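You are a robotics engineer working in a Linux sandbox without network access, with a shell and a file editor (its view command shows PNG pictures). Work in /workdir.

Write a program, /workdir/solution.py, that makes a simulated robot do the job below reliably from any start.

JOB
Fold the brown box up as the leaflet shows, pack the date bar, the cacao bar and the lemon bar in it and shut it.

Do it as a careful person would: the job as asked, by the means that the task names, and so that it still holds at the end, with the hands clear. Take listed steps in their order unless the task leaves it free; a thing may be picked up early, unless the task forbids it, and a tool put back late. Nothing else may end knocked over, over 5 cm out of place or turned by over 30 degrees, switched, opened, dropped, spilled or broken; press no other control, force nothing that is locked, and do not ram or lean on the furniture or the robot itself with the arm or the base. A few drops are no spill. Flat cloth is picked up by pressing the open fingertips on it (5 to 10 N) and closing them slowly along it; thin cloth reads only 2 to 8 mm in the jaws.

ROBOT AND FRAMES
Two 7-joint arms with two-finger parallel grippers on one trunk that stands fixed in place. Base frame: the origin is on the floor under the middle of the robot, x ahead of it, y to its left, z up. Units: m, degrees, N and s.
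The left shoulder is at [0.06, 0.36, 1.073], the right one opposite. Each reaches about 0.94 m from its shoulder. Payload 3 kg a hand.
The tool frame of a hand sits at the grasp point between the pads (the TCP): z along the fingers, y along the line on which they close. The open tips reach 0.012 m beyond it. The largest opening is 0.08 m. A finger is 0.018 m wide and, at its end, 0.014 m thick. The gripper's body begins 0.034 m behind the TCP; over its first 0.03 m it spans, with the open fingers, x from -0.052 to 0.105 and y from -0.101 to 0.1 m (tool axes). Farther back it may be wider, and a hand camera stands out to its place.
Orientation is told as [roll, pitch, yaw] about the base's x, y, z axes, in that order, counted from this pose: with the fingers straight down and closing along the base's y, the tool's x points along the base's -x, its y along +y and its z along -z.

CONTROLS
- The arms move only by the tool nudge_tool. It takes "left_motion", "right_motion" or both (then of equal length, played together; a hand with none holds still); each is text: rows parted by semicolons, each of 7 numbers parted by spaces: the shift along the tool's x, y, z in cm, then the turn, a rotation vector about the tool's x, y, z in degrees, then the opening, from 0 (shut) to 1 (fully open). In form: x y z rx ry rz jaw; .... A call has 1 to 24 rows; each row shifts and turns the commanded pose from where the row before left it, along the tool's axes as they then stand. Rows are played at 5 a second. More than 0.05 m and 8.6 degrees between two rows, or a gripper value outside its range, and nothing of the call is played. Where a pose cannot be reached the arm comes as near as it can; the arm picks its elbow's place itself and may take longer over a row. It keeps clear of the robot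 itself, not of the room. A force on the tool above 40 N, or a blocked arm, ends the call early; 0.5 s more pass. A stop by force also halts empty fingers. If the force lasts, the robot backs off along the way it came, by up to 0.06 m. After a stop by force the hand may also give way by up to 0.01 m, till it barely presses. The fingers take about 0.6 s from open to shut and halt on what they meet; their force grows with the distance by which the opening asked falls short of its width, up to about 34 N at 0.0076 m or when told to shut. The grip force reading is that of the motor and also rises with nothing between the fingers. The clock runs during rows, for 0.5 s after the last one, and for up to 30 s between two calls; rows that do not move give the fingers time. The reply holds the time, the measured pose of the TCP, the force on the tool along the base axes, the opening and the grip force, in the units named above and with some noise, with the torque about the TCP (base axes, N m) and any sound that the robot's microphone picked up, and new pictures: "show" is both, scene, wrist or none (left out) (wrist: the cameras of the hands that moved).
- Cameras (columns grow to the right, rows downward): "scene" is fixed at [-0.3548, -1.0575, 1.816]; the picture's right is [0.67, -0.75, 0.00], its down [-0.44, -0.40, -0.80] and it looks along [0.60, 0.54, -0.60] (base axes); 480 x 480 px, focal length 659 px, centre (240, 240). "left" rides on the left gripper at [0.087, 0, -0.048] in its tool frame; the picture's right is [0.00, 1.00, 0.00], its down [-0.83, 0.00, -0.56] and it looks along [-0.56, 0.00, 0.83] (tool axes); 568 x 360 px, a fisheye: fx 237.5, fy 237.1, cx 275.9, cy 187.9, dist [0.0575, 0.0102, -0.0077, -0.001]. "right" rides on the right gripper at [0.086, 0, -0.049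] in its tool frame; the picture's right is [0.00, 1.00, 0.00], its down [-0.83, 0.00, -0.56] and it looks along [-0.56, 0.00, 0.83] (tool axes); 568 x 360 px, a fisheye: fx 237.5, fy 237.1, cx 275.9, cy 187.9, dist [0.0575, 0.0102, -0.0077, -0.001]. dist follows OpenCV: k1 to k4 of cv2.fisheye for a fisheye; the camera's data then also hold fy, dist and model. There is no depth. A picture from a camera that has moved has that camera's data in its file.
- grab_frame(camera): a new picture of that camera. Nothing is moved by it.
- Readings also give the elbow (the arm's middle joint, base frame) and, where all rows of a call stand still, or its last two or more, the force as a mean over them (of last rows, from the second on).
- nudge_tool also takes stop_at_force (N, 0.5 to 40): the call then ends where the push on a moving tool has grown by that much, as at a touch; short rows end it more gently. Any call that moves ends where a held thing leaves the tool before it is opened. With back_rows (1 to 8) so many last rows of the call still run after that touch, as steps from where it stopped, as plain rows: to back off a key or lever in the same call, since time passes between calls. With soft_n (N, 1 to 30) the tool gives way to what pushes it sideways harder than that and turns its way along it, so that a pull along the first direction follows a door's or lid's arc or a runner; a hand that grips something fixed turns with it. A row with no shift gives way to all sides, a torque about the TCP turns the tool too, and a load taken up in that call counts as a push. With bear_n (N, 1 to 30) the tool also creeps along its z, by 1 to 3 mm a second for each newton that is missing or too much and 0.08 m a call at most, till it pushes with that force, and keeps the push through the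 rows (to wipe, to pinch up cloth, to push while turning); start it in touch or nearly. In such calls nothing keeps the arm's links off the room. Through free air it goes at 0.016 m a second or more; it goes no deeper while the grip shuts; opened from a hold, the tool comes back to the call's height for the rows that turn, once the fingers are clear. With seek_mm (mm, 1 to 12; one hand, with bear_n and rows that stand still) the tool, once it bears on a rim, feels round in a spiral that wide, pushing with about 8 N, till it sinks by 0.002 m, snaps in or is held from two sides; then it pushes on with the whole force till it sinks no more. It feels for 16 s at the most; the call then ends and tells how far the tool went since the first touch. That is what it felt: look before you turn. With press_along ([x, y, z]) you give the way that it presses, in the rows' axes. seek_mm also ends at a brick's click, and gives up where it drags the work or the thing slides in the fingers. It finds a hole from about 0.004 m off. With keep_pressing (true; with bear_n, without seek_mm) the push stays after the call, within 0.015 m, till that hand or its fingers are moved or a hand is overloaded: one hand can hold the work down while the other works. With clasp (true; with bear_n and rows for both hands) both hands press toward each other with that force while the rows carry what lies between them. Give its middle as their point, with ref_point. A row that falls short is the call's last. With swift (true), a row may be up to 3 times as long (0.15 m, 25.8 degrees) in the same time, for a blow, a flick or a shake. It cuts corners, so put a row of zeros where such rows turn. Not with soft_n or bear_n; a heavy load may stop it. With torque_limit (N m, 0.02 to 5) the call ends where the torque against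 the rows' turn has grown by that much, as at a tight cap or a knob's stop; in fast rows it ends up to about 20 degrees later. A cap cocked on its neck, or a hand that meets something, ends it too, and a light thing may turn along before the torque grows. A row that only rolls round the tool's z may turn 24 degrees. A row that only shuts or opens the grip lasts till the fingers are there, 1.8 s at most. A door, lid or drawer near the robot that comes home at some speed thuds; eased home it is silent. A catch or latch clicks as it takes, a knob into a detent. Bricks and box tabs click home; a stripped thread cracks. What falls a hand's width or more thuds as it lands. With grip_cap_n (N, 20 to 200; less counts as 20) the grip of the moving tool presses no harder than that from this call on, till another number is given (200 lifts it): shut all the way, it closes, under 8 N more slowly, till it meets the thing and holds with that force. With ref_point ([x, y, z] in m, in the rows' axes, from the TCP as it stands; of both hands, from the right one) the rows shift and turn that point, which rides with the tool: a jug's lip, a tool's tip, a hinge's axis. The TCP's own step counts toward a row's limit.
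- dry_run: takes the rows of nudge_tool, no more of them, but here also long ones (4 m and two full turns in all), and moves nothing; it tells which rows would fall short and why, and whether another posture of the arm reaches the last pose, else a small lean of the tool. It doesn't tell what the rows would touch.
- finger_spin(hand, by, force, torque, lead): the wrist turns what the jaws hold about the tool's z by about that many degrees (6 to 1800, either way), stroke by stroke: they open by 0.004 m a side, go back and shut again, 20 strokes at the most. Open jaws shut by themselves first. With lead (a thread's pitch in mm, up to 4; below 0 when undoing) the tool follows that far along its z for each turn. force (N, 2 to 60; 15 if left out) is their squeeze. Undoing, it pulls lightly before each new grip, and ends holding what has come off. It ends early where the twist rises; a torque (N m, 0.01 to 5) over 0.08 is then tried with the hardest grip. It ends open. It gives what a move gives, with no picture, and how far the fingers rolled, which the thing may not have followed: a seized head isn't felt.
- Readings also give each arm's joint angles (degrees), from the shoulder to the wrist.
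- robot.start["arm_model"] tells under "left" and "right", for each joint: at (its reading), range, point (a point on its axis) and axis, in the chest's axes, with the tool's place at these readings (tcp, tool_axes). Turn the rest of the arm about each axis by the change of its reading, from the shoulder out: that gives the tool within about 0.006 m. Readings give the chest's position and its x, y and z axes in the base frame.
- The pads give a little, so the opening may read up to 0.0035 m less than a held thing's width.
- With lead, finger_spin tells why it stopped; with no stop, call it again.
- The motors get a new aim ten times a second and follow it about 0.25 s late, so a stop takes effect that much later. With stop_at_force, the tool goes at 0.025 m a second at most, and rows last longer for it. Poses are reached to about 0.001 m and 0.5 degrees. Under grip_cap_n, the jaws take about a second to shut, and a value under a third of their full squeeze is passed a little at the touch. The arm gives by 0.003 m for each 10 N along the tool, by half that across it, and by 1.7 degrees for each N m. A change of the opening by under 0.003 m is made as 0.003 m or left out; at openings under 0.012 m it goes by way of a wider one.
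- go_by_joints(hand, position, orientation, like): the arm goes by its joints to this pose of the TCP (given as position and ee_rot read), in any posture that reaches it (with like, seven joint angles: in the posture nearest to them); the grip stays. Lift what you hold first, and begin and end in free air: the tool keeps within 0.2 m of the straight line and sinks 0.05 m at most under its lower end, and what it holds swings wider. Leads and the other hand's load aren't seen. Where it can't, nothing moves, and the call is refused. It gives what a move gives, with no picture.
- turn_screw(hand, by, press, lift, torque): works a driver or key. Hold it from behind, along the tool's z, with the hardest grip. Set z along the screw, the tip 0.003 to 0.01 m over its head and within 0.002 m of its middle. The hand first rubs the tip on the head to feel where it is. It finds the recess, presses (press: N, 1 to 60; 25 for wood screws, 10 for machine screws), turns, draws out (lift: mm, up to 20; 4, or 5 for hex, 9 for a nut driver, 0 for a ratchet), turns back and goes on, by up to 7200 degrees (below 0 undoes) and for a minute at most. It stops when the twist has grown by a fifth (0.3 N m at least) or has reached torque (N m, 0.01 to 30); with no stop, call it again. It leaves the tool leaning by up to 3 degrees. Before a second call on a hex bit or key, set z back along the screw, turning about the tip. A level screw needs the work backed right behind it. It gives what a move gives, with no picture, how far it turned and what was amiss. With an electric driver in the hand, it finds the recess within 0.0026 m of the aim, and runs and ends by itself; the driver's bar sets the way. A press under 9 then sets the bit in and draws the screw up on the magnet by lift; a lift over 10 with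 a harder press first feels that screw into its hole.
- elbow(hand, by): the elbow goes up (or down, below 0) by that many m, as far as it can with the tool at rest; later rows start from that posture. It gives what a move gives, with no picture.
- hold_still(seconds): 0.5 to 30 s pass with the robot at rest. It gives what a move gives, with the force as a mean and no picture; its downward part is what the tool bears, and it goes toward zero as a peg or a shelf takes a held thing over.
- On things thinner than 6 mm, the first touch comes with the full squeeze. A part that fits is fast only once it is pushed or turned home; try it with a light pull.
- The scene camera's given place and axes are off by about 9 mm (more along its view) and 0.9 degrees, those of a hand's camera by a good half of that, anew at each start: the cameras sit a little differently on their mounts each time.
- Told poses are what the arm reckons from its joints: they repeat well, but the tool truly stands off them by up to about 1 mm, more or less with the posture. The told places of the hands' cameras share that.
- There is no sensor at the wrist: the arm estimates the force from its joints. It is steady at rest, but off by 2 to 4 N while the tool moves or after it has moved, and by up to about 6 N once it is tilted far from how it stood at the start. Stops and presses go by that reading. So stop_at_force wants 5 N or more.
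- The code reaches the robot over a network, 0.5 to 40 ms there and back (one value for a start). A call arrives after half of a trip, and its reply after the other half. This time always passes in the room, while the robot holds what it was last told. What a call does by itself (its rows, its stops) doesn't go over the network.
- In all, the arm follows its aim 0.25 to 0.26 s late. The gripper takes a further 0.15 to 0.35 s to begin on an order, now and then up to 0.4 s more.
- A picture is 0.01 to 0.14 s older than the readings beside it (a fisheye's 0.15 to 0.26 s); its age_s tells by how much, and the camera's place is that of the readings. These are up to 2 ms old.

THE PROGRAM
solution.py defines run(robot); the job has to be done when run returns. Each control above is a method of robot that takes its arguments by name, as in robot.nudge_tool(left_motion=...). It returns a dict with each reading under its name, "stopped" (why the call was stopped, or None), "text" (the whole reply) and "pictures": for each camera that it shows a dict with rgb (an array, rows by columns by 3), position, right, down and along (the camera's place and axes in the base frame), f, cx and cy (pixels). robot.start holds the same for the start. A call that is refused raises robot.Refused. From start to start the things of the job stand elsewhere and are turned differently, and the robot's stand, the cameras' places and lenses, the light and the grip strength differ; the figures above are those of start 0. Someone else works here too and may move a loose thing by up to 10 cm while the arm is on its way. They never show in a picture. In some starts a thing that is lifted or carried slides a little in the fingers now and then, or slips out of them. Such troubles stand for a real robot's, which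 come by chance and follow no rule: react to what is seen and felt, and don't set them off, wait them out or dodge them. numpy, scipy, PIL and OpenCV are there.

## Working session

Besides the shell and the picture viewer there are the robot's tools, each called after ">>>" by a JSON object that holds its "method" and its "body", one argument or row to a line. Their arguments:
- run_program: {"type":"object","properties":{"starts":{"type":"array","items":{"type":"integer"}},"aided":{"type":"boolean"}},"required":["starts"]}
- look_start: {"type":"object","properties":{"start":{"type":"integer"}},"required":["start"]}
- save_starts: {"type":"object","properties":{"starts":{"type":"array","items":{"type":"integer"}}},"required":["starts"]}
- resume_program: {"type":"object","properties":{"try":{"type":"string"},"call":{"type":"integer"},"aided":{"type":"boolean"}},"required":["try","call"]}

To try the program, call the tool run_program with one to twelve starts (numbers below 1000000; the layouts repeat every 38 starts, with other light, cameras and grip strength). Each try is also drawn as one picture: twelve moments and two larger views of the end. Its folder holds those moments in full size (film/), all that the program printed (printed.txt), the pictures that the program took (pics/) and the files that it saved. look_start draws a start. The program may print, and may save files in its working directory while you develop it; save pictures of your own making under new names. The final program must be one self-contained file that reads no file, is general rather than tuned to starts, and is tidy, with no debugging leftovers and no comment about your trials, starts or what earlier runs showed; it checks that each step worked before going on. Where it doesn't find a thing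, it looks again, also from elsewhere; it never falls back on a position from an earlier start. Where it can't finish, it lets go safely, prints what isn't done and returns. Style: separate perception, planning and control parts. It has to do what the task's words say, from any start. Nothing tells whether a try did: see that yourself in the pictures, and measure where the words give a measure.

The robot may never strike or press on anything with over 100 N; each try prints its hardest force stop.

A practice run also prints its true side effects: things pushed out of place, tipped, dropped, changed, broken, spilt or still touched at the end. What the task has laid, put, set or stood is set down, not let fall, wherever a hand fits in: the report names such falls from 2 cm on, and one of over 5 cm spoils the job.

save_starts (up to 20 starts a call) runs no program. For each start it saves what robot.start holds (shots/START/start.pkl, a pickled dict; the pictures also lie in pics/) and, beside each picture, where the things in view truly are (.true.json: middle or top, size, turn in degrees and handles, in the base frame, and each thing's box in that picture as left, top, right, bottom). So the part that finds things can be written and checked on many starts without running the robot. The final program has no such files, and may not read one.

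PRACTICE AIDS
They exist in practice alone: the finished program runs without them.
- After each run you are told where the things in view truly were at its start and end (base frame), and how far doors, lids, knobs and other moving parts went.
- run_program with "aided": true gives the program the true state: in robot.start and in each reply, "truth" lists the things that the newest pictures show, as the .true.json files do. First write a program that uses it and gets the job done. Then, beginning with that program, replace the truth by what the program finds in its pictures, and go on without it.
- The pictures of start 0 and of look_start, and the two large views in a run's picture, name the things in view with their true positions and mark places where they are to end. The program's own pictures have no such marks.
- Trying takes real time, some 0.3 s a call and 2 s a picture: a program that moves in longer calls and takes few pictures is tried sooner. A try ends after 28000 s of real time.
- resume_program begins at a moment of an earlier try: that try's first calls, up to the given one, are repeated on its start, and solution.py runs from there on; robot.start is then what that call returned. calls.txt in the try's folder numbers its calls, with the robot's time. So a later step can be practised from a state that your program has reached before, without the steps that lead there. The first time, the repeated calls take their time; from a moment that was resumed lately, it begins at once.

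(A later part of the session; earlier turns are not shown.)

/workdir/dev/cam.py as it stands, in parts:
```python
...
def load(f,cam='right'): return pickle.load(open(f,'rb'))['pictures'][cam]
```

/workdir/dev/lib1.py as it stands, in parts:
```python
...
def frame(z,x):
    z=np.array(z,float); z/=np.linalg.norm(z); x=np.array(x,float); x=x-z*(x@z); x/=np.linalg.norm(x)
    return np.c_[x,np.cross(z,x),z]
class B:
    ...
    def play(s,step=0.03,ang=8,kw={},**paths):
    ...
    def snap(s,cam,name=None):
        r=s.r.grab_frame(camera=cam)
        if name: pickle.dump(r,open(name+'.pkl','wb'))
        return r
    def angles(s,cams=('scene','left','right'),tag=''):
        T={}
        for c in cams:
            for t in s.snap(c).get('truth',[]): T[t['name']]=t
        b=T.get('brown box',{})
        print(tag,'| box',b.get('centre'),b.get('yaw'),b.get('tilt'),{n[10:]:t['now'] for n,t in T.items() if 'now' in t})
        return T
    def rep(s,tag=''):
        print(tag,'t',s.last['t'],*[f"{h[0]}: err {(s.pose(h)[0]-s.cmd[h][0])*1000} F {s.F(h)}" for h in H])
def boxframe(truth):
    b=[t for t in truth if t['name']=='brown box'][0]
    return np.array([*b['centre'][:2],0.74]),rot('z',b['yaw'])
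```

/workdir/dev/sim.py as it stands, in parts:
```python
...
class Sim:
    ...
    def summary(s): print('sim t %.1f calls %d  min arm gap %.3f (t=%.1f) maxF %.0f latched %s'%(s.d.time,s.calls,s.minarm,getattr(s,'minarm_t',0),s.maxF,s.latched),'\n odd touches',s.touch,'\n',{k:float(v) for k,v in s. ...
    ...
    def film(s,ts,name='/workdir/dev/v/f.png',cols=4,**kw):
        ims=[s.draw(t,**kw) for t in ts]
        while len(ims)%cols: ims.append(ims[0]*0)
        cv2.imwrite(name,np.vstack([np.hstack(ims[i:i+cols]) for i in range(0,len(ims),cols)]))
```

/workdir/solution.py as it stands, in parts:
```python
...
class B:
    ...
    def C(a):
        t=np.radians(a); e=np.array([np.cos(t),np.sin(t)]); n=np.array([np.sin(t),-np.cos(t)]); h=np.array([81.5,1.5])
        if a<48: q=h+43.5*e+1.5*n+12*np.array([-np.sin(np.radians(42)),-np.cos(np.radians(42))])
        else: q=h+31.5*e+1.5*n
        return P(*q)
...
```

View /workdir/start0/pics/000_scene.png

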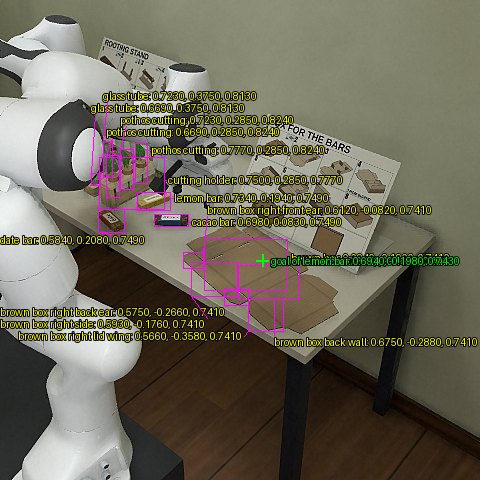

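```bash
cd /workdir; ls -la dev/v runs/003_start26 runs/003_start26/pics runs/011_start1 runs/011_start1/film; cat dev/cam.py; cat dev/kin.py; cat runs/011_start1/printed.txt
```

```text
dev/v:
total 11300
drwxr-xr-x 2 agent agent    4096 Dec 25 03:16 .
drwxr-xr-x 3 agent agent    4096 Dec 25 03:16 ..
-rw-r--r-- 1 agent agent  367818 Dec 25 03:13 a.png
-rw-r--r-- 1 agent agent  234686 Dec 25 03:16 f.png
-rw-r--r-- 1 agent agent 5871832 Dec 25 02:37 sc0.png
-rw-r--r-- 1 agent agent 5079232 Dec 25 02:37 sc20.png

runs/003_start26:
total 3924
drwxr-xr-x  4 agent agent   4096 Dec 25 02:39 .
drwxr-xr-x 11 agent agent   4096 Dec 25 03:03 ..
-rw-r--r--  1 agent agent    171 Jan  1  1970 calls.txt
drwxr-xr-x  2 agent agent   4096 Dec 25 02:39 film
-rw-r--r--  1 agent agent 811397 Jan  1  1970 film.png
-rw-r--r--  1 agent agent 616322 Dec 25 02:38 leaf0.pkl
-rw-r--r--  1 agent agent 616275 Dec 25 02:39 leaf1.pkl
-rw-r--r--  1 agent agent 616321 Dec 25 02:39 leaf2.pkl
drwxr-xr-x  2 agent agent   4096 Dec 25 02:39 pics
-rw-r--r--  1 agent agent   6018 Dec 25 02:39 printed.txt
-rw-r--r--  1 agent agent 693980 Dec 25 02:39 sc.pkl
-rw-r--r--  1 agent agent   2201 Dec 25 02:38 solution.py
-rw-r--r--  1 agent agent 616679 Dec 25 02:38 top.pkl

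runs/003_start26/pics:
total 2364
drwxr-xr-x 2 agent agent   4096 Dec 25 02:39 .
drwxr-xr-x 4 agent agent   4096 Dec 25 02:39 ..
-rw-r--r-- 1 agent agent    270 Jan  1  1970 000_left.json
-rw-r--r-- 1 agent agent 320213 Jan  1  1970 000_left.png
-rw-r--r-- 1 agent agent    271 Jan  1  1970 000_right.json
-rw-r--r-- 1 agent agent 283774 Jan  1  1970 000_right.png
-rw-r--r-- 1 agent agent    198 Jan  1  1970 000_scene.json
-rw-r--r-- 1 agent agent 320775 Jan  1  1970 000_scene.png
-rw-r--r-- 1 agent agent    267 Jan  1  1970 002_right.json
-rw-r--r-- 1 agent agent 270337 Jan  1  1970 002_right.png
-rw-r--r-- 1 agent agent    271 Jan  1  1970 004_right.json
-rw-r--r-- 1 agent agent 276176 Jan  1  1970 004_right.png
-rw-r--r-- 1 agent agent    273 Jan  1  1970 007_right.json
-rw-r--r-- 1 agent agent 283602 Jan  1  1970 007_right.png
-rw-r--r-- 1 agent agent    273 Jan  1  1970 009_right.json
-rw-r--r-- 1 agent agent 273247 Jan  1  1970 009_right.png
-rw-r--r-- 1 agent agent    198 Jan  1  1970 010_scene.json
-rw-r--r-- 1 agent agent 330008 Jan  1  1970 010_scene.png

runs/011_start1:
total 1120
drwxr-xr-x  4 agent agent    4096 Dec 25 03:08 .
drwxr-xr-x 11 agent agent    4096 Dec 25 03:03 ..
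-rw-r--r--  1 agent agent     848 Jan  1  1970 calls.txt
drwxr-xr-x  2 agent agent    4096 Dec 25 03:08 film
-rw-r--r--  1 agent agent 1113732 Jan  1  1970 film.png
drwxr-xr-x  2 agent agent    4096 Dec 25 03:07 pics
-rw-r--r--  1 agent agent    2933 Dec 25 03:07 printed.txt
-rw-r--r--  1 agent agent    5172 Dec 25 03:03 solution.py

runs/011_start1/film:
total 2284
drwxr-xr-x 2 agent agent   4096 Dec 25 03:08 .
drwxr-xr-x 4 agent agent   4096 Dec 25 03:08 ..
-rw-r--r-- 1 agent agent 215981 Jan  1  1970 00_0s.png
-rw-r--r-- 1 agent agent 188396 Jan  1  1970 01_6s.png
-rw-r--r-- 1 agent agent 186944 Jan  1  1970 02_11s.png
-rw-r--r-- 1 agent agent 187499 Jan  1  1970 03_17s.png
-rw-r--r-- 1 agent agent 187523 Jan  1  1970 04_25s.png
-rw-r--r-- 1 agent agent 187911 Jan  1  1970 05_31s.png
-rw-r--r-- 1 agent agent 187911 Jan  1  1970 06_31s.png
-rw-r--r-- 1 agent agent 188168 Jan  1  1970 07_37s.png
-rw-r--r-- 1 agent agent 188367 Jan  1  1970 08_44s.png
-rw-r--r-- 1 agent agent 187530 Jan  1  1970 09_50s.png
-rw-r--r-- 1 agent agent 207301 Jan  1  1970 10_50s.png
-rw-r--r-- 1 agent agent 207431 Jan  1  1970 11_50s.png
import numpy as np,cv2,pickle
def proj(c,P):
    P=np.asarray(P,float); d=P-c['position']; x,y,z=d@c['right'],d@c['down'],d@c['along']
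    if c.get('model')=='fisheye':
        r=np.hypot(x,y)+1e-12; th=np.arctan2(r,z); k=c['dist']; t2=th*th
        td=th*(1+t2*(k[0]+t2*(k[1]+t2*(k[2]+t2*k[3]))))
        return np.stack([c['cx']+c['f']*td*x/r,c['cy']+c['fy']*td*y/r],-1)
    return np.stack([c['cx']+c['f']*x/z,c['cy']+c['f']*y/z],-1)
def plane(c,o,u,v,ur,vr,res):
    U,V=np.meshgrid(np.arange(ur[0],ur[1],res),np.arange(vr[0],vr[1],res))
    P=np.array(o)+U[...,None]*np.array(u)+V[...,None]*np.array(v)
    m=proj(c,P).astype(np.float32)
    return cv2.remap(c['rgb'][...,::-1].copy(),m[...,0],m[...,1],cv2.INTER_CUBIC)
def grid(im,ur,vr,res,step=0.01,col=(255,255,0)):
    im=im.copy(); o=im.copy()
    for u in np.arange(np.ceil(ur[0]/step)*step,ur[1],step):
        x=int(round((u-ur[0])/res)); cv2.line(o,(x,0),(x,im.shape[0]),col,1); cv2.putText(im,'%d'%round(u*1000),(x+1,12),0,0.38,(0,0,255),1)
    for v in np.arange(np.ceil(vr[0]/step)*step,vr[1],step):
        y=int(round((v-vr[0])/res)); cv2.line(o,(0,y),(im.shape[1],y),col,1); cv2.putText(im,'%d'%round(v*1000),(1,y-1),0,0.38,(0,0,255),1)
    return cv2.addWeighted(im,0.75,o,0.25,0)
def load(f,cam='right'): return pickle.load(open(f,'rb'))['pictures'][cam]
import numpy as np
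from scipy.spatial.transform import Rotation as Rot
LO=np.radians([-164,-99,-164,6,-164,-33,-209.]); HI=np.radians([164,99,164,174,164,179,119.])
def zero(h):
    s=1 if h=='right' else -1
    S=np.array([0.06,-0.36*s,1.073])
    P=S+np.array([[0,0,0],[0,0,0],[0,0,.316],[.0825,0,.316],[0,0,.7],[0,0,.7],[-.088,0,.7]])
    A=np.array([[0,0,s],[0,1,0],[0,0,s],[0,1,0],[0,0,s],[0,1,0],[0,0,s]],float)
    return P,A,S+[-.088,0,.907],np.eye(3)
Z={h:zero(h) for h in('left','right')}
def rodr(a,t):
    K=np.array([[0,-a[2],a[1]],[a[2],0,-a[0]],[-a[1],a[0],0]]); return np.eye(3)+np.sin(t)*K+(1-np.cos(t))*K@K
def fk(h,q):
    P,A,tcp,R0=Z[h]; R=np.eye(3); t=np.zeros(3); ps=[];ax=[];Ts=[]
    for i in range(7):
        ps.append(R@P[i]+t); ax.append(R@A[i]); Q=rodr(A[i],q[i]); t=R@(P[i]-Q@P[i])+t; R=R@Q; Ts.append((R,t))
    p=R@tcp+t; ps=np.array(ps); ax=np.array(ax)
    J=np.vstack([np.cross(ax,p-ps).T,ax.T])
    return p,R@R0,J,Ts
def ik(h,q,p,R,it=30,bias=0.02):
    q=q.copy(); w=np.array([1,1,1,.3,.3,.3])
    for k in range(it):
        pc,Rc,J,_=fk(h,q); e=np.r_[p-pc,Rot.from_matrix(R@Rc.T).as_rotvec()]
        if k and np.abs(e).max()<1e-6: break
        Jw=J*w[:,None]; lam=1e-5+0.02*np.linalg.norm(e*w)**1.
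        lam=min(lam,2e-3)
        free=np.ones(7)
        for _ in range(3):
            Jf=Jw*free; Ji=Jf.T@np.linalg.inv(Jf@Jf.T+lam*np.eye(6)); dq=Ji@(e*w)
            if k==0:
                g=np.zeros(7); g[2]=-q[2]*bias; g[4]=-q[4]*bias*.3
                dq+=(np.eye(7)-Ji@Jf)@g*free
            bad=((q+dq<LO)|(q+dq>HI))&(free>0)
            if not bad.any(): break
            free[bad]=0
        m=np.abs(dq).max()
        if m>0.2: dq*=0.2/m
        q=np.clip(q+dq,LO,HI)
    pc,Rc,J,_=fk(h,q)
    return q,np.linalg.norm(p-pc),np.degrees(Rot.from_matrix(R@Rc.T).magnitude())
if __name__=='__main__':
    import pickle
    np.set_printoptions(precision=4,suppress=True,linewidth=160)
    d=pickle.load(open('/workdir/shots/0/start.pkl','rb'))
    for h in Z:
        m=d['arm_model'][h]; p,R,J,_=fk(h,np.radians(m['at'])); print(p-[0,0,1.073]-m['tcp'],'\n',R.T-m['tool_axes'],'\n',np.abs(J[3:].T-m['axis']).max())
    from lib1 import *
    d=pickle.load(open('/workdir/shots/1/start.pkl','rb'))
    Rb=rot('z',176); o=np.array([.642,-.163,.74])
    q=np.radians(d['left_joint angles']); q,e,er=ik('left',q,o+Rb@[-.03,-.06,.015],Rb@frame([0,0,-1],[0,-1,0]),200)
    print(np.degrees(q),e,er); J=fk('left',q)[2]
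    C=J@np.diag(1/np.array([600,600,600,600,250,150,50.]))@J.T
    print(C[:3,:3]@[-8,7.7,29.8]*1000,'measured 2.5 -1.8 18.3'); print(C[:3,:3]*1000,np.degrees(np.diag(C)[3:]))
    q=np.radians(d['right_joint angles']);J=fk('right',q)[2];C=J@np.diag(1/np.array([600,600,600,600,250,150,50.]))@J.T;print(C[:3,:3]*1000,np.degrees(np.diag(C)[3:]))
down t 7.5 l: err [ 0.7902 -0.5441  7.5   ] F [-3.8  2.2 12.3] r: err [-0.1077  0.132   0.5044] F [-1.6  0.5  1.7]
dragged t 9.6 l: err [ 3.1171 -0.3368  7.4   ] F [ 4.6  0.1 10.3] r: err [0.0923 0.132  0.4044] F [-1.5  0.5  1.7]
 | box [0.621, -0.162, 0.742] 178.0 0 {'front wall': 0.1, 'wall top': 0.0, 'inner wall': 0.0, 'right back ear': -0.0, 'right side': 0.0, 'left front ear': 0.1, 'right front ear': 0.1, 'left side': 0.0, 'right lid wing': -0.0, 'back wall': -0.1, 'left back ear': -0.0}
 | box [0.621, -0.162, 0.742] 178.0 0 {'front wall': 0.1, 'wall top': 0.0, 'inner wall': 0.0, 'right back ear': -0.0, 'right side': 0.0, 'left front ear': 0.1, 'right front ear': 0.1, 'left side': 0.0, 'right lid wing': -0.0, 'back wall': -0.1, 'left back ear': -0.0}
low t 12.2 l: err [ 3.1171 -0.4368 13.3   ] F [-0.8  4.2 21.6] r: err [-0.1781 -0.2396  0.7394] F [0.8 0.7 0.3]
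amax 5 t 13.9 l: err [ 3.2171 -0.4368 13.3   ] F [-0.4  4.3 21.5] r: err [-0.7341  0.0588 -0.2748] F [-1.1 -2.3 -1.4]
held 2.7
amax 10 t 15.5 l: err [ 3.2171 -0.5368 13.4   ] F [-0.1  4.1 21.3] r: err [-0.5995  0.0716  0.3457] F [-2.8  0.8 -1.6]
held 7.4
amax 20 t 17.2 l: err [ 3.4171 -0.8368 13.5   ] F [ 0.5  3.6 21. ] r: err [-1.0084 -0.7687 -0.2462] F [-6.1 -0.3 -3. ]
held 13.0
amax 30 t 19.0 l: err [ 3.9171 -0.9368 13.8   ] F [ 2.   2.9 20.5] r: err [-1.2741 -0.9652  0.2712] F [-6.5 -2.2 -1.7]
held 20.3
amax 30 t 20.5 l: err [ 4.0171 -0.9368 13.7   ] F [ 2.2  2.8 20.4] r: err [-0.9741 -1.0652  0.2712] F [-5.8 -2.2 -1.7]
held 20.8
back t 21.9 l: err [ 4.0171 -1.1368 13.4   ] F [ 2.6  2.3 20.2] r: err [ 0.2007 -0.0424  1.1222] F [-1.2 -0.1  0.8]
free 7.6
amax 60 t 25.1 l: err [ 4.2171 -1.3368 13.5   ] F [ 3.6  1.3 19.3] r: err [-2.9095  0.0005  0.3746] F [-6.9 -2.3 -1.4]
held 51.0
back t 26.8 l: err [ 4.2171 -1.3368 13.4   ] F [ 3.4  1.1 19.3] r: err [-0.5993 -0.9424  0.5222] F [-0.8  1.2  1.5]
free 23.8
amax 90 t 30.8 l: err [ 4.2171 -1.6368 13.3   ] F [ 4.   0.6 19.1] r: err [-2.3491  0.2432  1.8044] F [-5.2  0.5  2.2]
held 80.8
back t 32.7 l: err [ 4.2171 -1.6368 13.3   ] F [ 3.7  1.  19.1] r: err [-0.4927 -0.4042  0.4124] F [0.3 1.2 1.7]
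free 40.3
amax 120 t 37.2 l: err [ 4.2171 -1.6368 13.4   ] F [ 3.9  0.7 19.2] r: err [-1.2903 -0.1001  2.1746] F [-3.4  1.4  4.5]
held 111.3
back t 39.2 l: err [ 4.1171 -1.7368 13.3   ] F [ 3.5  0.8 19.3] r: err [-0.3724 -0.0347  0.5237] F [0.5 0.  0.8]
free 57.2
amax 145 t 43.6 l: err [ 4.1171 -1.7368 13.3   ] F [ 3.9  0.6 19.2] r: err [-1.0759 -0.334   3.3081] F [-1.8 -0.5  5.6]
held 135.1
back t 45.5 l: err [ 4.1171 -1.7368 13.3   ] F [ 2.9  1.4 20.2] r: err [-0.9724 -0.8297  0.0172] F [ 0.1 -0.7  0.4]
free 70.7
later 70.6
 | box [0.624, -0.163, 0.742] 179.0 0 {'front wall': 0.2, 'right back ear': -1.4, 'wall top': 0.0, 'right side': 70.6, 'inner wall': 0.0, 'right front ear': -1.3, 'left front ear': 1.3, 'left side': 0.0, 'back wall': -0.2, 'right lid wing': -0.0, 'lid': 0.1}
```

```bash
cd /workdir; cat > /tmp/v1.py <<'E'
import sys; sys.path.insert(0,'/workdir/dev')
from cam import *
ims=[load(f'runs/003_start26/leaf{i}.pkl')['rgb'][...,::-1] for i in range(3)]+[load('runs/003_start26/top.pkl')['rgb'][...,::-1]]
im=np.vstack([np.hstack(ims[:2]),np.hstack(ims[2:])])
cv2.imwrite('dev/v/a.png',cv2.resize(im,None,fx=1.6,fy=1.6,interpolation=cv2.INTER_CUBIC))
E
python3 /tmp/v1.py; cat shots/1/pics/000_scene.true.json | head -c 3500
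```

```text
{"time_s": 0.0, "things": [{"name": "brown box", "centre": [0.642, -0.163, 0.741], "size": [0.163, 0.143, 0.003], "yaw": 176.0, "tilt": 0, "foot_top_z": [0.74, 0.743], "box": [213, 198, 312, 272]}, {"name": "date bar", "centre": [0.613, 0.154, 0.749], "size": [0.034, 0.095, 0.019], "yaw": 143.0, "tilt": 0, "foot_top_z": [0.74, 0.759], "box": [184, 366, 209, 399]}, {"name": "brown box inside", "top": [0.642, -0.164, 0.743], "size": [0.136, 0.106], "yaw": 176.0}, {"name": "cacao bar", "centre": [0.695, 0.129, 0.749], "size": [0.034, 0.095, 0.019], "yaw": 174.0, "tilt": 0, "foot_top_z": [0.74, 0.759], "box": [155, 321, 198, 374]}, {"name": "lemon bar", "centre": [0.808, 0.141, 0.749], "size": [0.034, 0.095, 0.019], "yaw": -93.0, "tilt": 0, "foot_top_z": [0.74, 0.759], "box": [94, 311, 146, 348]}, {"name": "brown box right side", "centre": [0.539, -0.156, 0.741], "moves": "turns", "axis": [0.07, 1.0, 0.0], "pivot": [0.561, -0.157, 0.741], "now": 0.0, "shut_open": [90.0, 0.0], "box": [287, 226, 330, 286]}, {"name": "pothos cutting", "centre": [0.669, 0.285, 0.824], "size": [0.037, 0.032, 0.132], "yaw": -20.0, "tilt": 0, "foot_top_z": [0.758, 0.89], "box": [120, 414, 150, 439]}, {"name": "brown box right front ear", "centre": [0.546, -0.061, 0.741], "handles": [[0.551, -0.04, 0.741]], "moves": "turns", "axis": [1.0, -0.07, 0.0], "pivot": [0.543, -0.088, 0.741], "now": -0.0, "shut_open": [90.0, 0.0]}, {"name": "brown box right back ear", "centre": [0.533, -0.248, 0.741], "handles": [[0.536, -0.266, 0.741]], "moves": "turns", "axis": [-1.0, 0.07, 0.0], "pivot": [0.534, -0.224, 0.741], "now": 0.0, "shut_open": [90.0, 0.0], "box": [313, 213, 334, 233]}, {"name": "pothos cutting", "centre": [0.723, 0.285, 0.824], "size": [0.037, 0.032, 0.132], "yaw": 20.0, "tilt": 0, "foot_top_z":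 [0.758, 0.89], "box": [90, 401, 120, 425]}, {"name": "brown box front wall", "centre": [0.648, -0.07, 0.741], "moves": "turns", "axis": [1.0, -0.07, 0.0], "pivot": [0.647, -0.091, 0.741], "now": -0.0, "shut_open": [90.0, 0.0], "box": [202, 246, 258, 275]}, {"name": "brown box back wall", "centre": [0.636, -0.256, 0.741], "moves": "turns", "axis": [-1.0, 0.07, 0.0], "pivot": [0.637, -0.234, 0.741], "now": -0.0, "shut_open": [90.0, 0.0], "box": [244, 184, 315, 225]}, {"name": "brown box wall top", "centre": [0.65, -0.045, 0.741], "moves": "turns", "axis": [1.0, -0.07, 0.0], "pivot": [0.65, -0.048, 0.741], "now": -0.0, "shut_open": [90.0, 0.0], "box": [203, 263, 230, 277]}, {"name": "glass tube", "centre": [0.669, 0.375, 0.813], "size": [0.027, 0.027, 0.135], "yaw": -90.0, "tilt": 0, "foot_top_z": [0.746, 0.881], "box": [88, 473, 114, 480]}, {"name": "brown box inner wall", "centre": [0.652, -0.02, 0.741], "handles": [[0.653, -0.007, 0.741]], "moves": "turns", "axis": [1.0, -0.07, 0.0], "pivot": [0.65, -0.041, 0.741], "now": 0.0, "shut_open": [90.0, 0.0], "box": [193, 265, 227, 293]}, {"name": "brown box right lid wing", "centre": [0.537, -0.34, 0.741], "handles": [[0.525, -0.349, 0.741]], "moves": "turns", "axis": [0.07, 1.0, 0.0], "pivot": [0.553, -0.338, 0.741], "now": 0.0, "shut_open": [90.0, 0.0], "box": [332, 175, 350, 206]}]}
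```

View /workdir/dev/v/a.png

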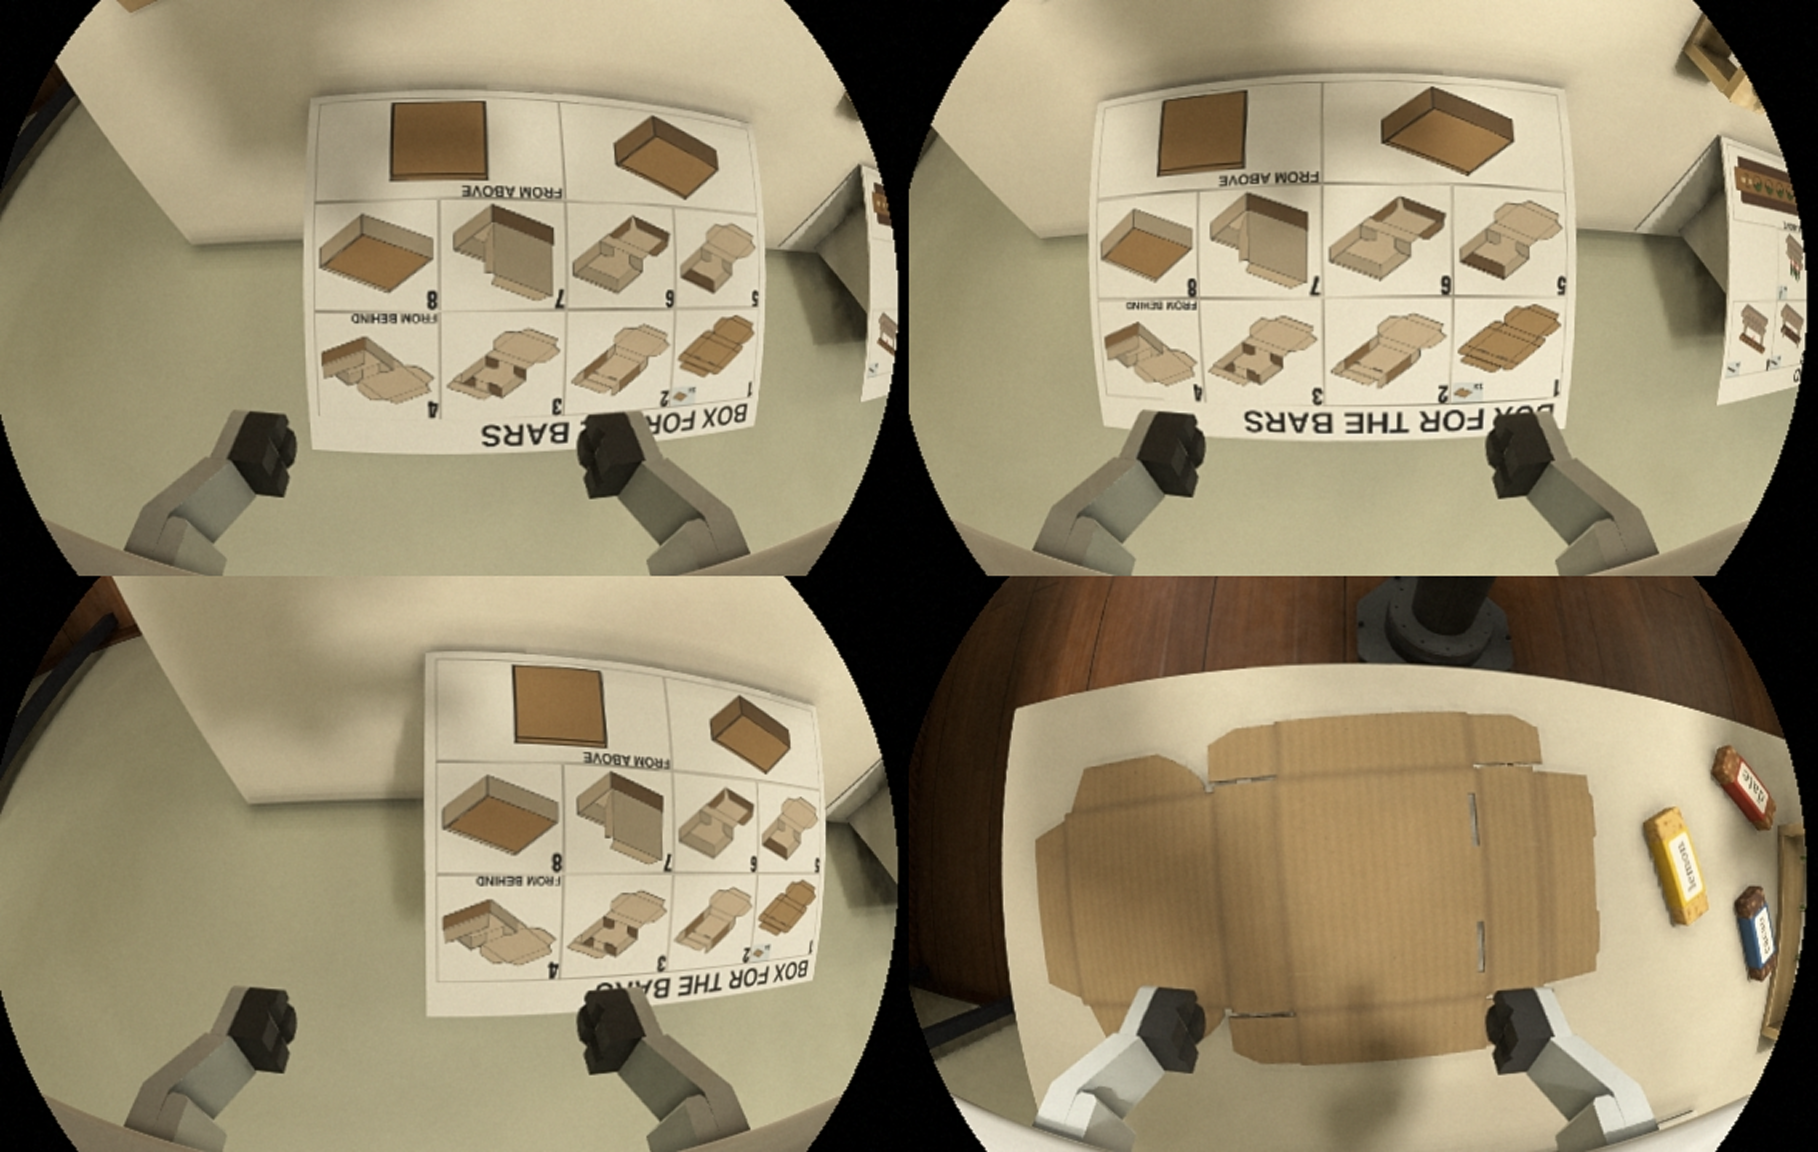

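```bash
cd /workdir; cat > /tmp/v1.py <<'E'
import sys; sys.path.insert(0,'/workdir/dev')
from cam import *
im=load('runs/003_start26/leaf0.pkl')['rgb'][...,::-1]
im=im[50:290,185:485][::-1,::-1]
cv2.imwrite('dev/v/a.png',cv2.resize(im,None,fx=5,fy=5,interpolation=cv2.INTER_LANCZOS4))
E
python3 /tmp/v1.py
```

```text
(no output)
```

View /workdir/dev/v/a.png

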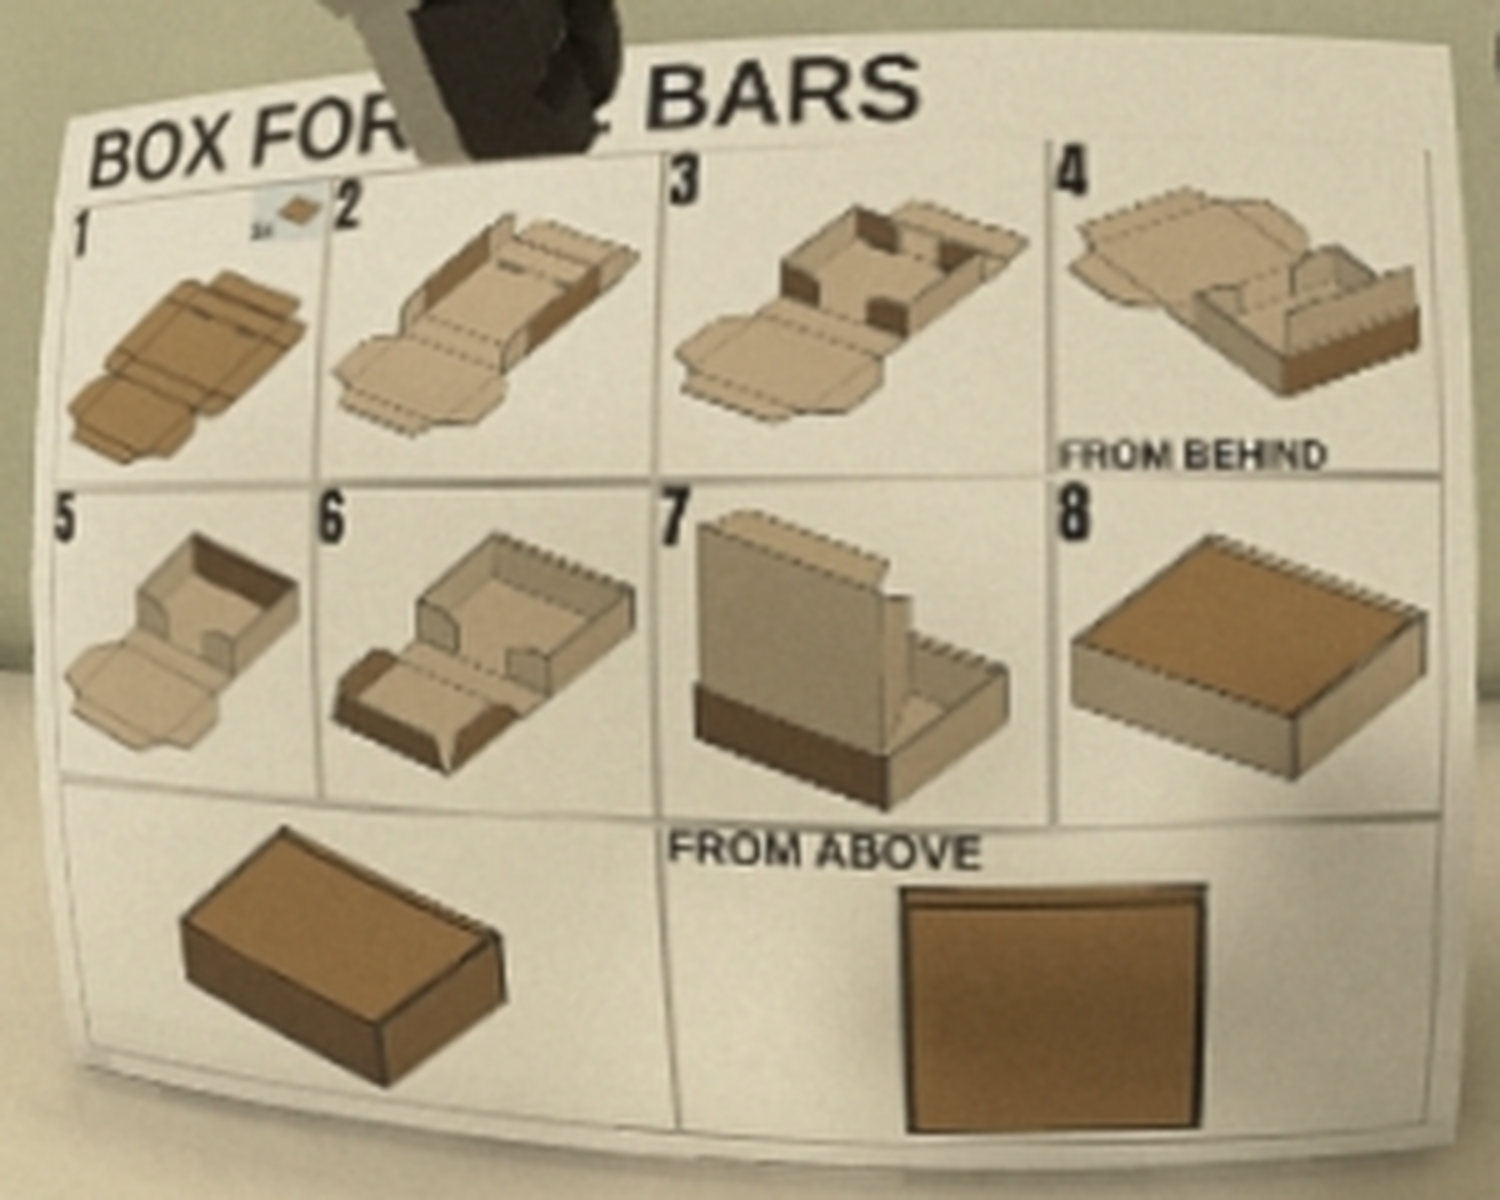

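```bash
cd /workdir; cat > /tmp/l.py <<'E'
import json
for s in range(38):
    T={}
    for c in['scene','right','left']:
        for t in json.load(open(f'shots/{s}/pics/000_{c}.true.json'))['things']: T[t['name']]=t
    b=T['brown box']
    print(s,b['centre'][:2],b['yaw']%360,'|',*[(n[0],*T[n+' bar']['centre'][:2],round(T[n+' bar']['yaw'])%180) for n in('date','cacao','lemon') if n+' bar' in T],'|',[(n[:8],*t['centre'][:2]) for n,t in T.items() if 'centre' in t and not n.startswith('brown') and not n.endswith(' bar') and t['centre'][1]<0.27])
E
python3 /tmp/l.py
```

```text
0 [0.694, -0.196] 168.0 | ('d', 0.584, 0.208, 169) ('c', 0.698, 0.083, 39) ('l', 0.734, 0.194, 77) | []
1 [0.642, -0.163] 176.0 | ('d', 0.613, 0.154, 143) ('c', 0.695, 0.129, 174) ('l', 0.808, 0.141, 87) | []
2 [0.679, -0.195] 190.0 | ('d', 0.604, 0.109, 53) ('c', 0.699, 0.087, 9) ('l', 0.816, 0.107, 55) | []
3 [0.736, -0.271] 151.0 | ('d', 0.596, 0.132, 150) ('c', 0.81, 0.029, 3) ('l', 0.609, 0.006, 179) | [('pothos c', 0.777, 0.235), ('cutting ', 0.75, 0.235)]
4 [0.693, -0.174] 157.0 | ('d', 0.615, 0.105, 111) ('c', 0.739, 0.027, 69) ('l', 0.846, 0.04, 149) | [('pothos c', 0.831, 0.185), ('cutting ', 0.75, 0.185)]
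5 [0.661, -0.07] 201.0 | ('d', 0.581, 0.14, 176) ('c', 0.737, 0.201, 40) ('l', 0.613, 0.265, 120) | []
6 [0.687, -0.125] 188.0 | ('d', 0.588, 0.235, 34) ('c', 0.818, 0.144, 149) ('l', 0.701, 0.098, 104) | []
7 [0.678, -0.197] 197.0 | ('d', 0.577, 0.057, 29) ('c', 0.733, 0.074, 101) ('l', 0.852, 0.159, 53) | []
8 [0.713, -0.129] 198.0 | ('d', 0.659, 0.159, 21) ('c', 0.788, 0.049, 77) ('l', 0.912, 0.134, 139) | []
9 [0.666, -0.173] 182.0 | ('d', 0.617, 0.122, 123) ('c', 0.859, 0.13, 46) ('l', 0.734, 0.106, 115) | []
10 [0.704, -0.184] 179.0 | ('d', 0.647, 0.11, 160) ('c', 0.816, 0.047, 40) ('l', 0.747, 0.19, 167) | []
11 [0.741, -0.163] 19.0 | ('d', 0.849, 0.137, 148) ('c', 0.628, 0.21, 66) ('l', 0.851, 0.26, 80) | []
12 [0.712, -0.254] 165.0 | ('d', 0.612, 0.065, 54) ('c', 0.824, 0.116, 7) ('l', 0.785, 0.004, 67) | [('pothos c', 0.831, 0.235), ('cutting ', 0.75, 0.235)]
13 [0.722, -0.226] 167.0 | ('d', 0.597, -0.035, 76) ('c', 0.87, 0.085, 75) ('l', 0.717, 0.002, 10) | [('pothos c', 0.831, 0.185), ('cutting ', 0.75, 0.185)]
14 [0.652, -0.187] 193.0 | ('d', 0.594, 0.078, 31) ('c', 0.709, 0.186, 173) ('l', 0.779, 0.078, 0) | []
15 [0.717, -0.181] 181.0 | ('d', 0.681, 0.1, 11) ('c', 0.723, 0.197, 85) ('l', 0.856, 0.143, 23) | []
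16 [0.64, -0.278] 172.0 | ('d', 0.623, 0.004, 21) ('c', 0.686, 0.106, 114) ('l', 0.834, 0.048, 36) | [('pothos c', 0.831, 0.185), ('cutting ', 0.75, 0.185)]
17 [0.695, -0.2] 170.0 | ('d', 0.569, 0.045, 7) ('c', 0.766, 0.127, 132) ('l', 0.661, 0.141, 13) | []
18 [0.71, -0.234] 181.0 | ('d', 0.574, 0.028, 170) ('c', 0.681, 0.022, 135) ('l', 0.831, 0.007, 110) | [('pothos c', 0.777, 0.185), ('cutting ', 0.75, 0.185)]
19 [0.642, -0.173] 183.0 | ('d', 0.815, 0.136, 144) ('c', 0.638, 0.212, 73) ('l', 0.629, 0.1, 19) | []
20 [0.658, -0.118] 199.0 | ('d', 0.629, 0.23, 36) ('c', 0.687, 0.131, 83) ('l', 0.786, 0.245, 118) | []
21 [0.722, -0.177] 185.0 | ('d', 0.592, 0.068, 7) ('c', 0.726, 0.096, 82) ('l', 0.823, 0.192, 16) | []
22 [0.695, -0.185] 173.0 | ('d', 0.603, 0.156, 90) ('c', 0.783, 0.1, 23) ('l', 0.595, 0.038, 165) | []
23 [0.668, -0.127] 192.0 | ('d', 0.613, 0.122, 0) ('c', 0.771, 0.177, 92) ('l', 0.776, 0.044, 97) | []
24 [0.671, -0.198] 158.0 | ('d', 0.587, 0.185, 23) ('c', 0.79, 0.188, 171) ('l', 0.693, 0.106, 158) | []
25 [0.694, -0.221] 184.0 | ('d', 0.715, 0.141, 3) ('c', 0.78, 0.011, 103) ('l', 0.857, 0.118, 29) | [('pothos c', 0.777, 0.235), ('cutting ', 0.75, 0.235)]
26 [0.698, -0.225] 184.0 | ('d', 0.605, 0.133, 147) ('c', 0.747, 0.153, 119) ('l', 0.68, 0.022, 116) | [('pothos c', 0.777, 0.235), ('cutting ', 0.75, 0.235)]
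27 [0.698, -0.285] 18.0 | ('d', 0.611, 0.204, 116) ('c', 0.803, 0.082, 20) ('l', 0.675, 0.11, 110) | []
28 [0.675, -0.139] 172.0 | ('d', 0.665, 0.169, 80) ('c', 0.762, 0.066, 70) ('l', 0.769, 0.19, 7) | []
29 [0.671, -0.227] 183.0 | ('d', 0.635, 0.196, 64) ('c', 0.736, 0.06, 152) ('l', 0.592, 0.098, 50) | []
30 [0.71, -0.083] 180.0 | ('d', 0.725, 0.188, 54) ('c', 0.863, 0.028, 5) ('l', 0.806, 0.106, 0) | []
31 [0.677, -0.19] 162.0 | ('d', 0.619, 0.025, 163) ('c', 0.805, 0.088, 78) ('l', 0.806, -0.006, 139) | [('pothos c', 0.777, 0.185)]
32 [0.697, -0.259] 341.0 | ('d', 0.61, 0.131, 32) ('c', 0.865, 0.111, 104) ('l', 0.722, 0.112, 172) | [('pothos c', 0.723, 0.235)]
33 [0.702, -0.223] 175.0 | ('d', 0.893, 0.084, 121) ('c', 0.681, 0.068, 97) ('l', 0.698, -0.02, 112) | [('pothos c', 0.831, 0.185), ('cutting ', 0.75, 0.185)]
34 [0.72, -0.237] 185.0 | ('d', 0.608, -0.034, 72) ('c', 0.778, 0.115, 98) ('l', 0.763, -0.042, 83) | [('pothos c', 0.777, 0.185)]
35 [0.691, -0.288] 160.0 | ('d', 0.612, -0.012, 148) ('c', 0.763, 0.019, 116) ('l', 0.871, 0.051, 5) | [('pothos c', 0.831, 0.185), ('cutting ', 0.75, 0.185)]
36 [0.668, -0.15] 191.0 | ('d', 0.756, 0.111, 89) ('c', 0.605, 0.166, 158) ('l', 0.713, 0.239, 98) | []
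37 [0.693, -0.139] 213.0 | ('d', 0.611, 0.066, 51) ('c', 0.712, 0.155, 158) ('l', 0.867, 0.188, 110) | []
```

```bash
cd /workdir; cat > dev/e1.py <<'E'
UP=np.array([0,0,1.])
class Crease:
    def __init__(s,o,Rb,h,u,cam):
        s.h=o+Rb@np.array([*h,0])/1000; s.u=Rb@np.array([*u,0.]); s.x=Rb@np.array([*cam,0.])
    def pose(s,I,phi,w):
        # I: outer corner of the inner fingertip (u,z in mm)
        c,n=np.cos(np.radians(phi)),np.sin(np.radians(phi)); es=c*s.u+n*UP; ef=n*s.u-c*UP
        p=s.h+(I[0]*s.u+I[1]*UP+(w/2+13.5)*es-12*ef)/1000
        return p,frame(ef,s.x),w/80
    def tip(s,I,O,press):
        d=np.array(O,float)-[I,3]; w=np.hypot(*d)-13.5
        return s.pose((I,3-press),np.degrees(np.arctan2(d[1],d[0])),w)
def lead(path,k=1):
    j=[p[2] for p in path]; j=j[k:]+j[-1:]*k
    return [(p[0],p[1],x) for p,x in zip(path,j)]
def fold(b,h,C,L,name,press=11,look=None):
    I=L+4-80-13.5
    b.play(0.04,8,**{h:[C.pose((I,70),-2,80),C.pose((I,8),-2,80)]})
    b.play(0.004,8,**{h:[C.pose((I,3-press),-2,80)]+[C.pose((I,3-press),-2,80)]}); b.rep('pressed')
    I+=4
    b.play(0.01,8,**{h:[C.pose((I,3-press),-2,72)]*3}); b.rep('squeezed'); print(b.last[h+'_opening'],b.last[h+'_grip_force'])
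    path=[]
    for k in range(1,9):
        phi=-2+2*k; w=72-3.2*((k+1)//3)
        th=np.arcsin(max(0,(w+13.5)*np.sin(np.radians(phi))+2)/L)
        Ik=L*np.cos(th)-(w+13.5)*np.cos(np.radians(phi)); path.append(C.pose((Ik,3-press),phi,w))
    b.play(0.01,8,**{h:lead(path)}); b.rep('lifted'); print(b.last[h+'_opening'],b.last[h+'_grip_force'],'I',Ik); look and look(name)
    O0=np.array([L*np.cos(th),3+(w+13.5)*np.sin(np.radians(phi))]); O1=np.array([-8,13]); I=Ik
    b.play(0.01,8,**{h:lead([C.tip(I,O0+(O1-O0)*t,press) for t in np.linspace(0,1,10)[1:]])}); b.rep('up'); look and look(name)
    p,R,j=C.tip(I,O1,press); I2=-L-6-13.5
    b.play(0.01,8,**{h:[(p,R,0.75),(p,R,0.75),(p+[0,0,press/1000+.004],R,1),C.pose((I2,9),12,80)]}); look and look(name)
    b.play(0.006,8,**{h:[C.pose((I2,3-press),12,80)]})
    O0=np.array([I2+93.5*np.cos(np.radians(12)),3+93.5*np.sin(np.radians(12))]); O1=np.array([-12,17]); O2=np.array([-22,4])
    path=[C.tip(I2,O0+(O1-O0)*t,press) for t in np.linspace(0,1,9)[1:]]+[C.tip(I2,O1+(O2-O1)*t,press) for t in np.linspace(0,1,4)[1:]]
    b.play(0.01,8,**{h:lead(path+path[-1:])}); b.rep('flat'); look and look(name)
    p,R,j=path[-1]
    b.play(0.015,8,**{h:[(p+[0,0,.02],R,j),(p+[0,0,.075],R,j)]}); look and look(name)
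def run(robot):
    b=B(robot); T=robot.start['truth']
    def look(name):
        nonlocal T
        T=b.snap('right')['truth']; d={t['name']:t for t in T}; x=d.get('brown box',{})
        print('   ',name,d.get('brown box '+name,{}).get('now'),x.get('centre'),x.get('yaw'),x.get('tilt'))
    for name,h,u,cam,L in [('left side',(-81.5,0),(-1,0),(0,1),43.5),('right side',(81.5,0),(1,0),(0,1),43.5),('lid flap',(0,247.4),(0,1),(1,0),35.6),('left lid wing',(-77,190),(-1,0),(0,1),36)]:
        if any(t['name']=='brown box' for t in T): o,Rb=boxframe(T)
        fold(b,'right',Crease(o,Rb,h,u,cam),L,name,look=look)
    b.angles()
E
cat dev/lib1.py dev/e1.py > solution.py
cat > /tmp/t1.py <<'E'
import sys,time; sys.path.insert(0,'/workdir/dev'); from sim import *
import importlib.util
sp=importlib.util.spec_from_file_location('sol',sys.argv[1]); sol=importlib.util.module_from_spec(sp); sp.loader.exec_module(sol)
kw=eval('dict(%s)'%(sys.argv[3] if len(sys.argv)>3 else ''))
t=time.time(); s=Sim(int(sys.argv[2]),**kw)
try: sol.run(s)
finally:
    s.summary(); print(time.time()-t); pickle.dump((s.P,s.hist),open('/tmp/last.pkl','wb'))
E
cat > /tmp/f.py <<'E'
import sys; sys.path.insert(0,'/workdir/dev'); from sim import *
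P,hist=pickle.load(open('/tmp/last.pkl','rb')); s=Sim(1); s.hist=hist
kw=eval('dict(%s)'%(sys.argv[4] if len(sys.argv)>4 else ''))
s.film(np.linspace(float(sys.argv[1]),float(sys.argv[2]),int(sys.argv[3])),**kw)
E
python3 /tmp/t1.py solution.py 1 "box=(0.66,-0.2,180)"
```

```text
pressed t 4.9 l: err [0. 0. 0.] F [ 0.1  0.3 -0. ] r: err [ 0.7138  0.2    11.6744] F [-6.1 -1.5 18.1]
squeezed t 6.0 l: err [0. 0. 0.] F [-0.1  0.  -0.2] r: err [ 2.1114  0.4    11.5348] F [-1.4 -1.  15.2]
0.072 0.8532382765442381
lifted t 8.1 l: err [0. 0. 0.] F [ 0.   0.5 -0.2] r: err [-0.2638  0.5    11.1425] F [-6.7 -1.  16.9]
0.0624 0.7939169406234042 I -35.205308089412625
    left side 0.1 [np.float64(0.6638), np.float64(-0.1998), np.float64(0.7415)] 179.8 0.0
up t 10.4 l: err [0. 0. 0.] F [ 0.  -0.1 -0.3] r: err [ 5.5072  0.5    11.208 ] F [ 5.4 -0.5 14. ]
    left side 0.1 [np.float64(0.6609), np.float64(-0.1998), np.float64(0.7415)] 179.8 0.0
    left side -0.0 [np.float64(0.6344), np.float64(-0.2009), np.float64(0.7415)] -179.1 0.0
flat t 16.1 l: err [0. 0. 0.] F [-0.3  0.3  0.2] r: err [ 5.9446  0.5    11.539 ] F [ 6.   1.  15.2]
    left side 0.1 [np.float64(0.6359), np.float64(-0.2007), np.float64(0.7415)] -179.3 0.0
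    left side -0.0 [np.float64(0.6342), np.float64(-0.2009), np.float64(0.7415)] -179.2 0.0
pressed t 21.2 l: err [0. 0. 0.] F [-0.1 -0.4  0.2] r: err [ 1.8775  0.348  10.7744] F [-2.8 -1.6 18. ]
squeezed t 22.3 l: err [0. 0. 0.] F [-0.2  0.3 -0. ] r: err [ 2.9799  0.5481 10.7348] F [-1.2 -0.1 15. ]
0.072 0.16131883076539455
lifted t 24.4 l: err [0. 0. 0.] F [0.1 0.2 0.3] r: err [ 5.1554  0.6114 10.4425] F [ 3.2  0.6 13.8]
0.0624 0.3028327055993041 I -35.205308089412625
    right side 0.1 [np.float64(0.6375), np.float64(-0.2011), np.float64(0.7415)] -179.5 0.0
up t 26.7 l: err [0. 0. 0.] F [ 0.3  0.1 -0.5] r: err [-0.8132  0.767  10.908 ] F [-6.6 -0.2 17.1]
    right side 0.1 [np.float64(0.6383), np.float64(-0.2009), np.float64(0.7415)] -179.4 0.0
    right side 0.1 [np.float64(0.6629), np.float64(-0.2013), np.float64(0.7415)] 179.6 0.0
flat t 32.4 l: err [0. 0. 0.] F [ 0.  -0.2  0.2] r: err [-0.449   0.7347 10.939 ] F [-6.8 -0.  19.1]
    right side 0.1 [np.float64(0.6653), np.float64(-0.201), np.float64(0.7415)] 179.6 0.0
    right side 0.1 [np.float64(0.6654), np.float64(-0.201), np.float64(0.7415)] 179.6 0.0
pressed t 38.9 l: err [0. 0. 0.] F [-0.1  0.1  0.3] r: err [ 1.5271  0.0802 11.8744] F [-4.2  1.6 18.9]
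squeezed t 40.0 l: err [0. 0. 0.] F [-0.2 -0.1  0.2] r: err [ 1.7271 -2.0174 11.5348] F [-3.5 -1.8 17. ]
0.072 0.2999659616833017
lifted t 42.1 l: err [0. 0. 0.] F [0.1 0.2 0. ] r: err [ 2.1994 -0.2803 10.8425] F [-1.3  0.1 15.2]
0.0623 2.084821563857184 I -44.443490660600276
    lid flap 0.1 [np.float64(0.6654), np.float64(-0.2019), np.float64(0.7415)] 179.6 0.0
up t 44.4 l: err [0. 0. 0.] F [0.1 0.2 0.3] r: err [ 2.7674 -4.1932 11.0416] F [ 0.2 -7.5 16.9]
    lid flap 0.1 [np.float64(0.6656), np.float64(-0.202), np.float64(0.7415)] 179.7 0.0
    lid flap -0.0 [np.float64(0.6655), np.float64(-0.1779), np.float64(0.7415)] 179.5 0.0
flat t 50.1 l: err [0. 0. 0.] F [ 0.1  0.  -0. ] r: err [ 2.9026 -3.9707 11.2016] F [-0.1 -5.2 17.1]
    lid flap 0.1 [np.float64(0.666), np.float64(-0.1852), np.float64(0.7415)] 179.7 0.0
    lid flap -0.0 [np.float64(0.6658), np.float64(-0.1842), np.float64(0.7415)] 179.7 0.0
pressed t 56.6 l: err [0. 0. 0.] F [0.1 0.1 0.1] r: err [ 1.4097  0.1026 11.6744] F [-3.5 -0.8 17.7]
squeezed t 57.7 l: err [0. 0. 0.] F [ 0.2 -0.1  0.1] r: err [ 2.3073  0.0026 11.6348] F [-1.3 -0.4 15.4]
0.072 0.6791557445833818
lifted t 59.8 l: err [0. 0. 0.] F [ 0.4 -0.3  0.2] r: err [ 0.8838  0.0823 11.2425] F [-3.5  0.3 15.8]
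0.0624 0.21141858586702644 I -43.957162182815885
    left lid wing 0.1 [np.float64(0.6679), np.float64(-0.184), np.float64(0.7415)] 179.9 0.0
up t 62.1 l: err [0. 0. 0.] F [ 0.2  0.1 -0.1] r: err [ 6.3862 -0.0182 11.3302] F [ 6.9  0.  14.4]
    left lid wing 0.1 [np.float64(0.6669), np.float64(-0.1841), np.float64(0.7415)] -179.9 0.0
    left lid wing -0.0 [np.float64(0.6504), np.float64(-0.1834), np.float64(0.7415)] 178.9 0.0
flat t 67.8 l: err [0. 0. 0.] F [ 0.  -0.1 -0.2] r: err [ 6.2565 -0.0689 11.5039] F [ 6.2 -0.6 14.8]
    left lid wing 0.1 [np.float64(0.6497), np.float64(-0.1836), np.float64(0.7415)] 179.3 0.0
    left lid wing -0.0 [np.float64(0.6487), np.float64(-0.1835), np.float64(0.7415)] 179.1 0.0
 | box [np.float64(0.6487), np.float64(-0.1835), np.float64(0.7415)] 179.1 0.0 {'right side': 0.1, 'left side': 0.0, 'right front ear': -0.0, 'left front ear': -0.0, 'right back ear': -0.0, 'left back ear': 0.0, 'front wall': 0.0, 'wall top': -0.0, 'inner wall': -0.0, 'back wall': 0.0, 'lid': -0.0, 'right lid wing': -0.0, 'left lid wing': -0.0, 'lid flap': -0.0}
sim t 69.5 calls 36  min arm gap 0.248 (t=0.3) maxF 29 latched False 
 odd touches {} 
 {'right side': 0.1, 'left side': 0.0, 'right front ear': -0.0, 'left front ear': -0.0, 'right back ear': -0.0, 'left back ear': 0.0, 'front wall': 0.0, 'wall top': -0.0, 'inner wall': -0.0, 'back wall': 0.0, 'lid': -0.0, 'right lid wing': -0.0, 'left lid wing': -0.0, 'lid flap': -0.0}
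29.40511727333069
```

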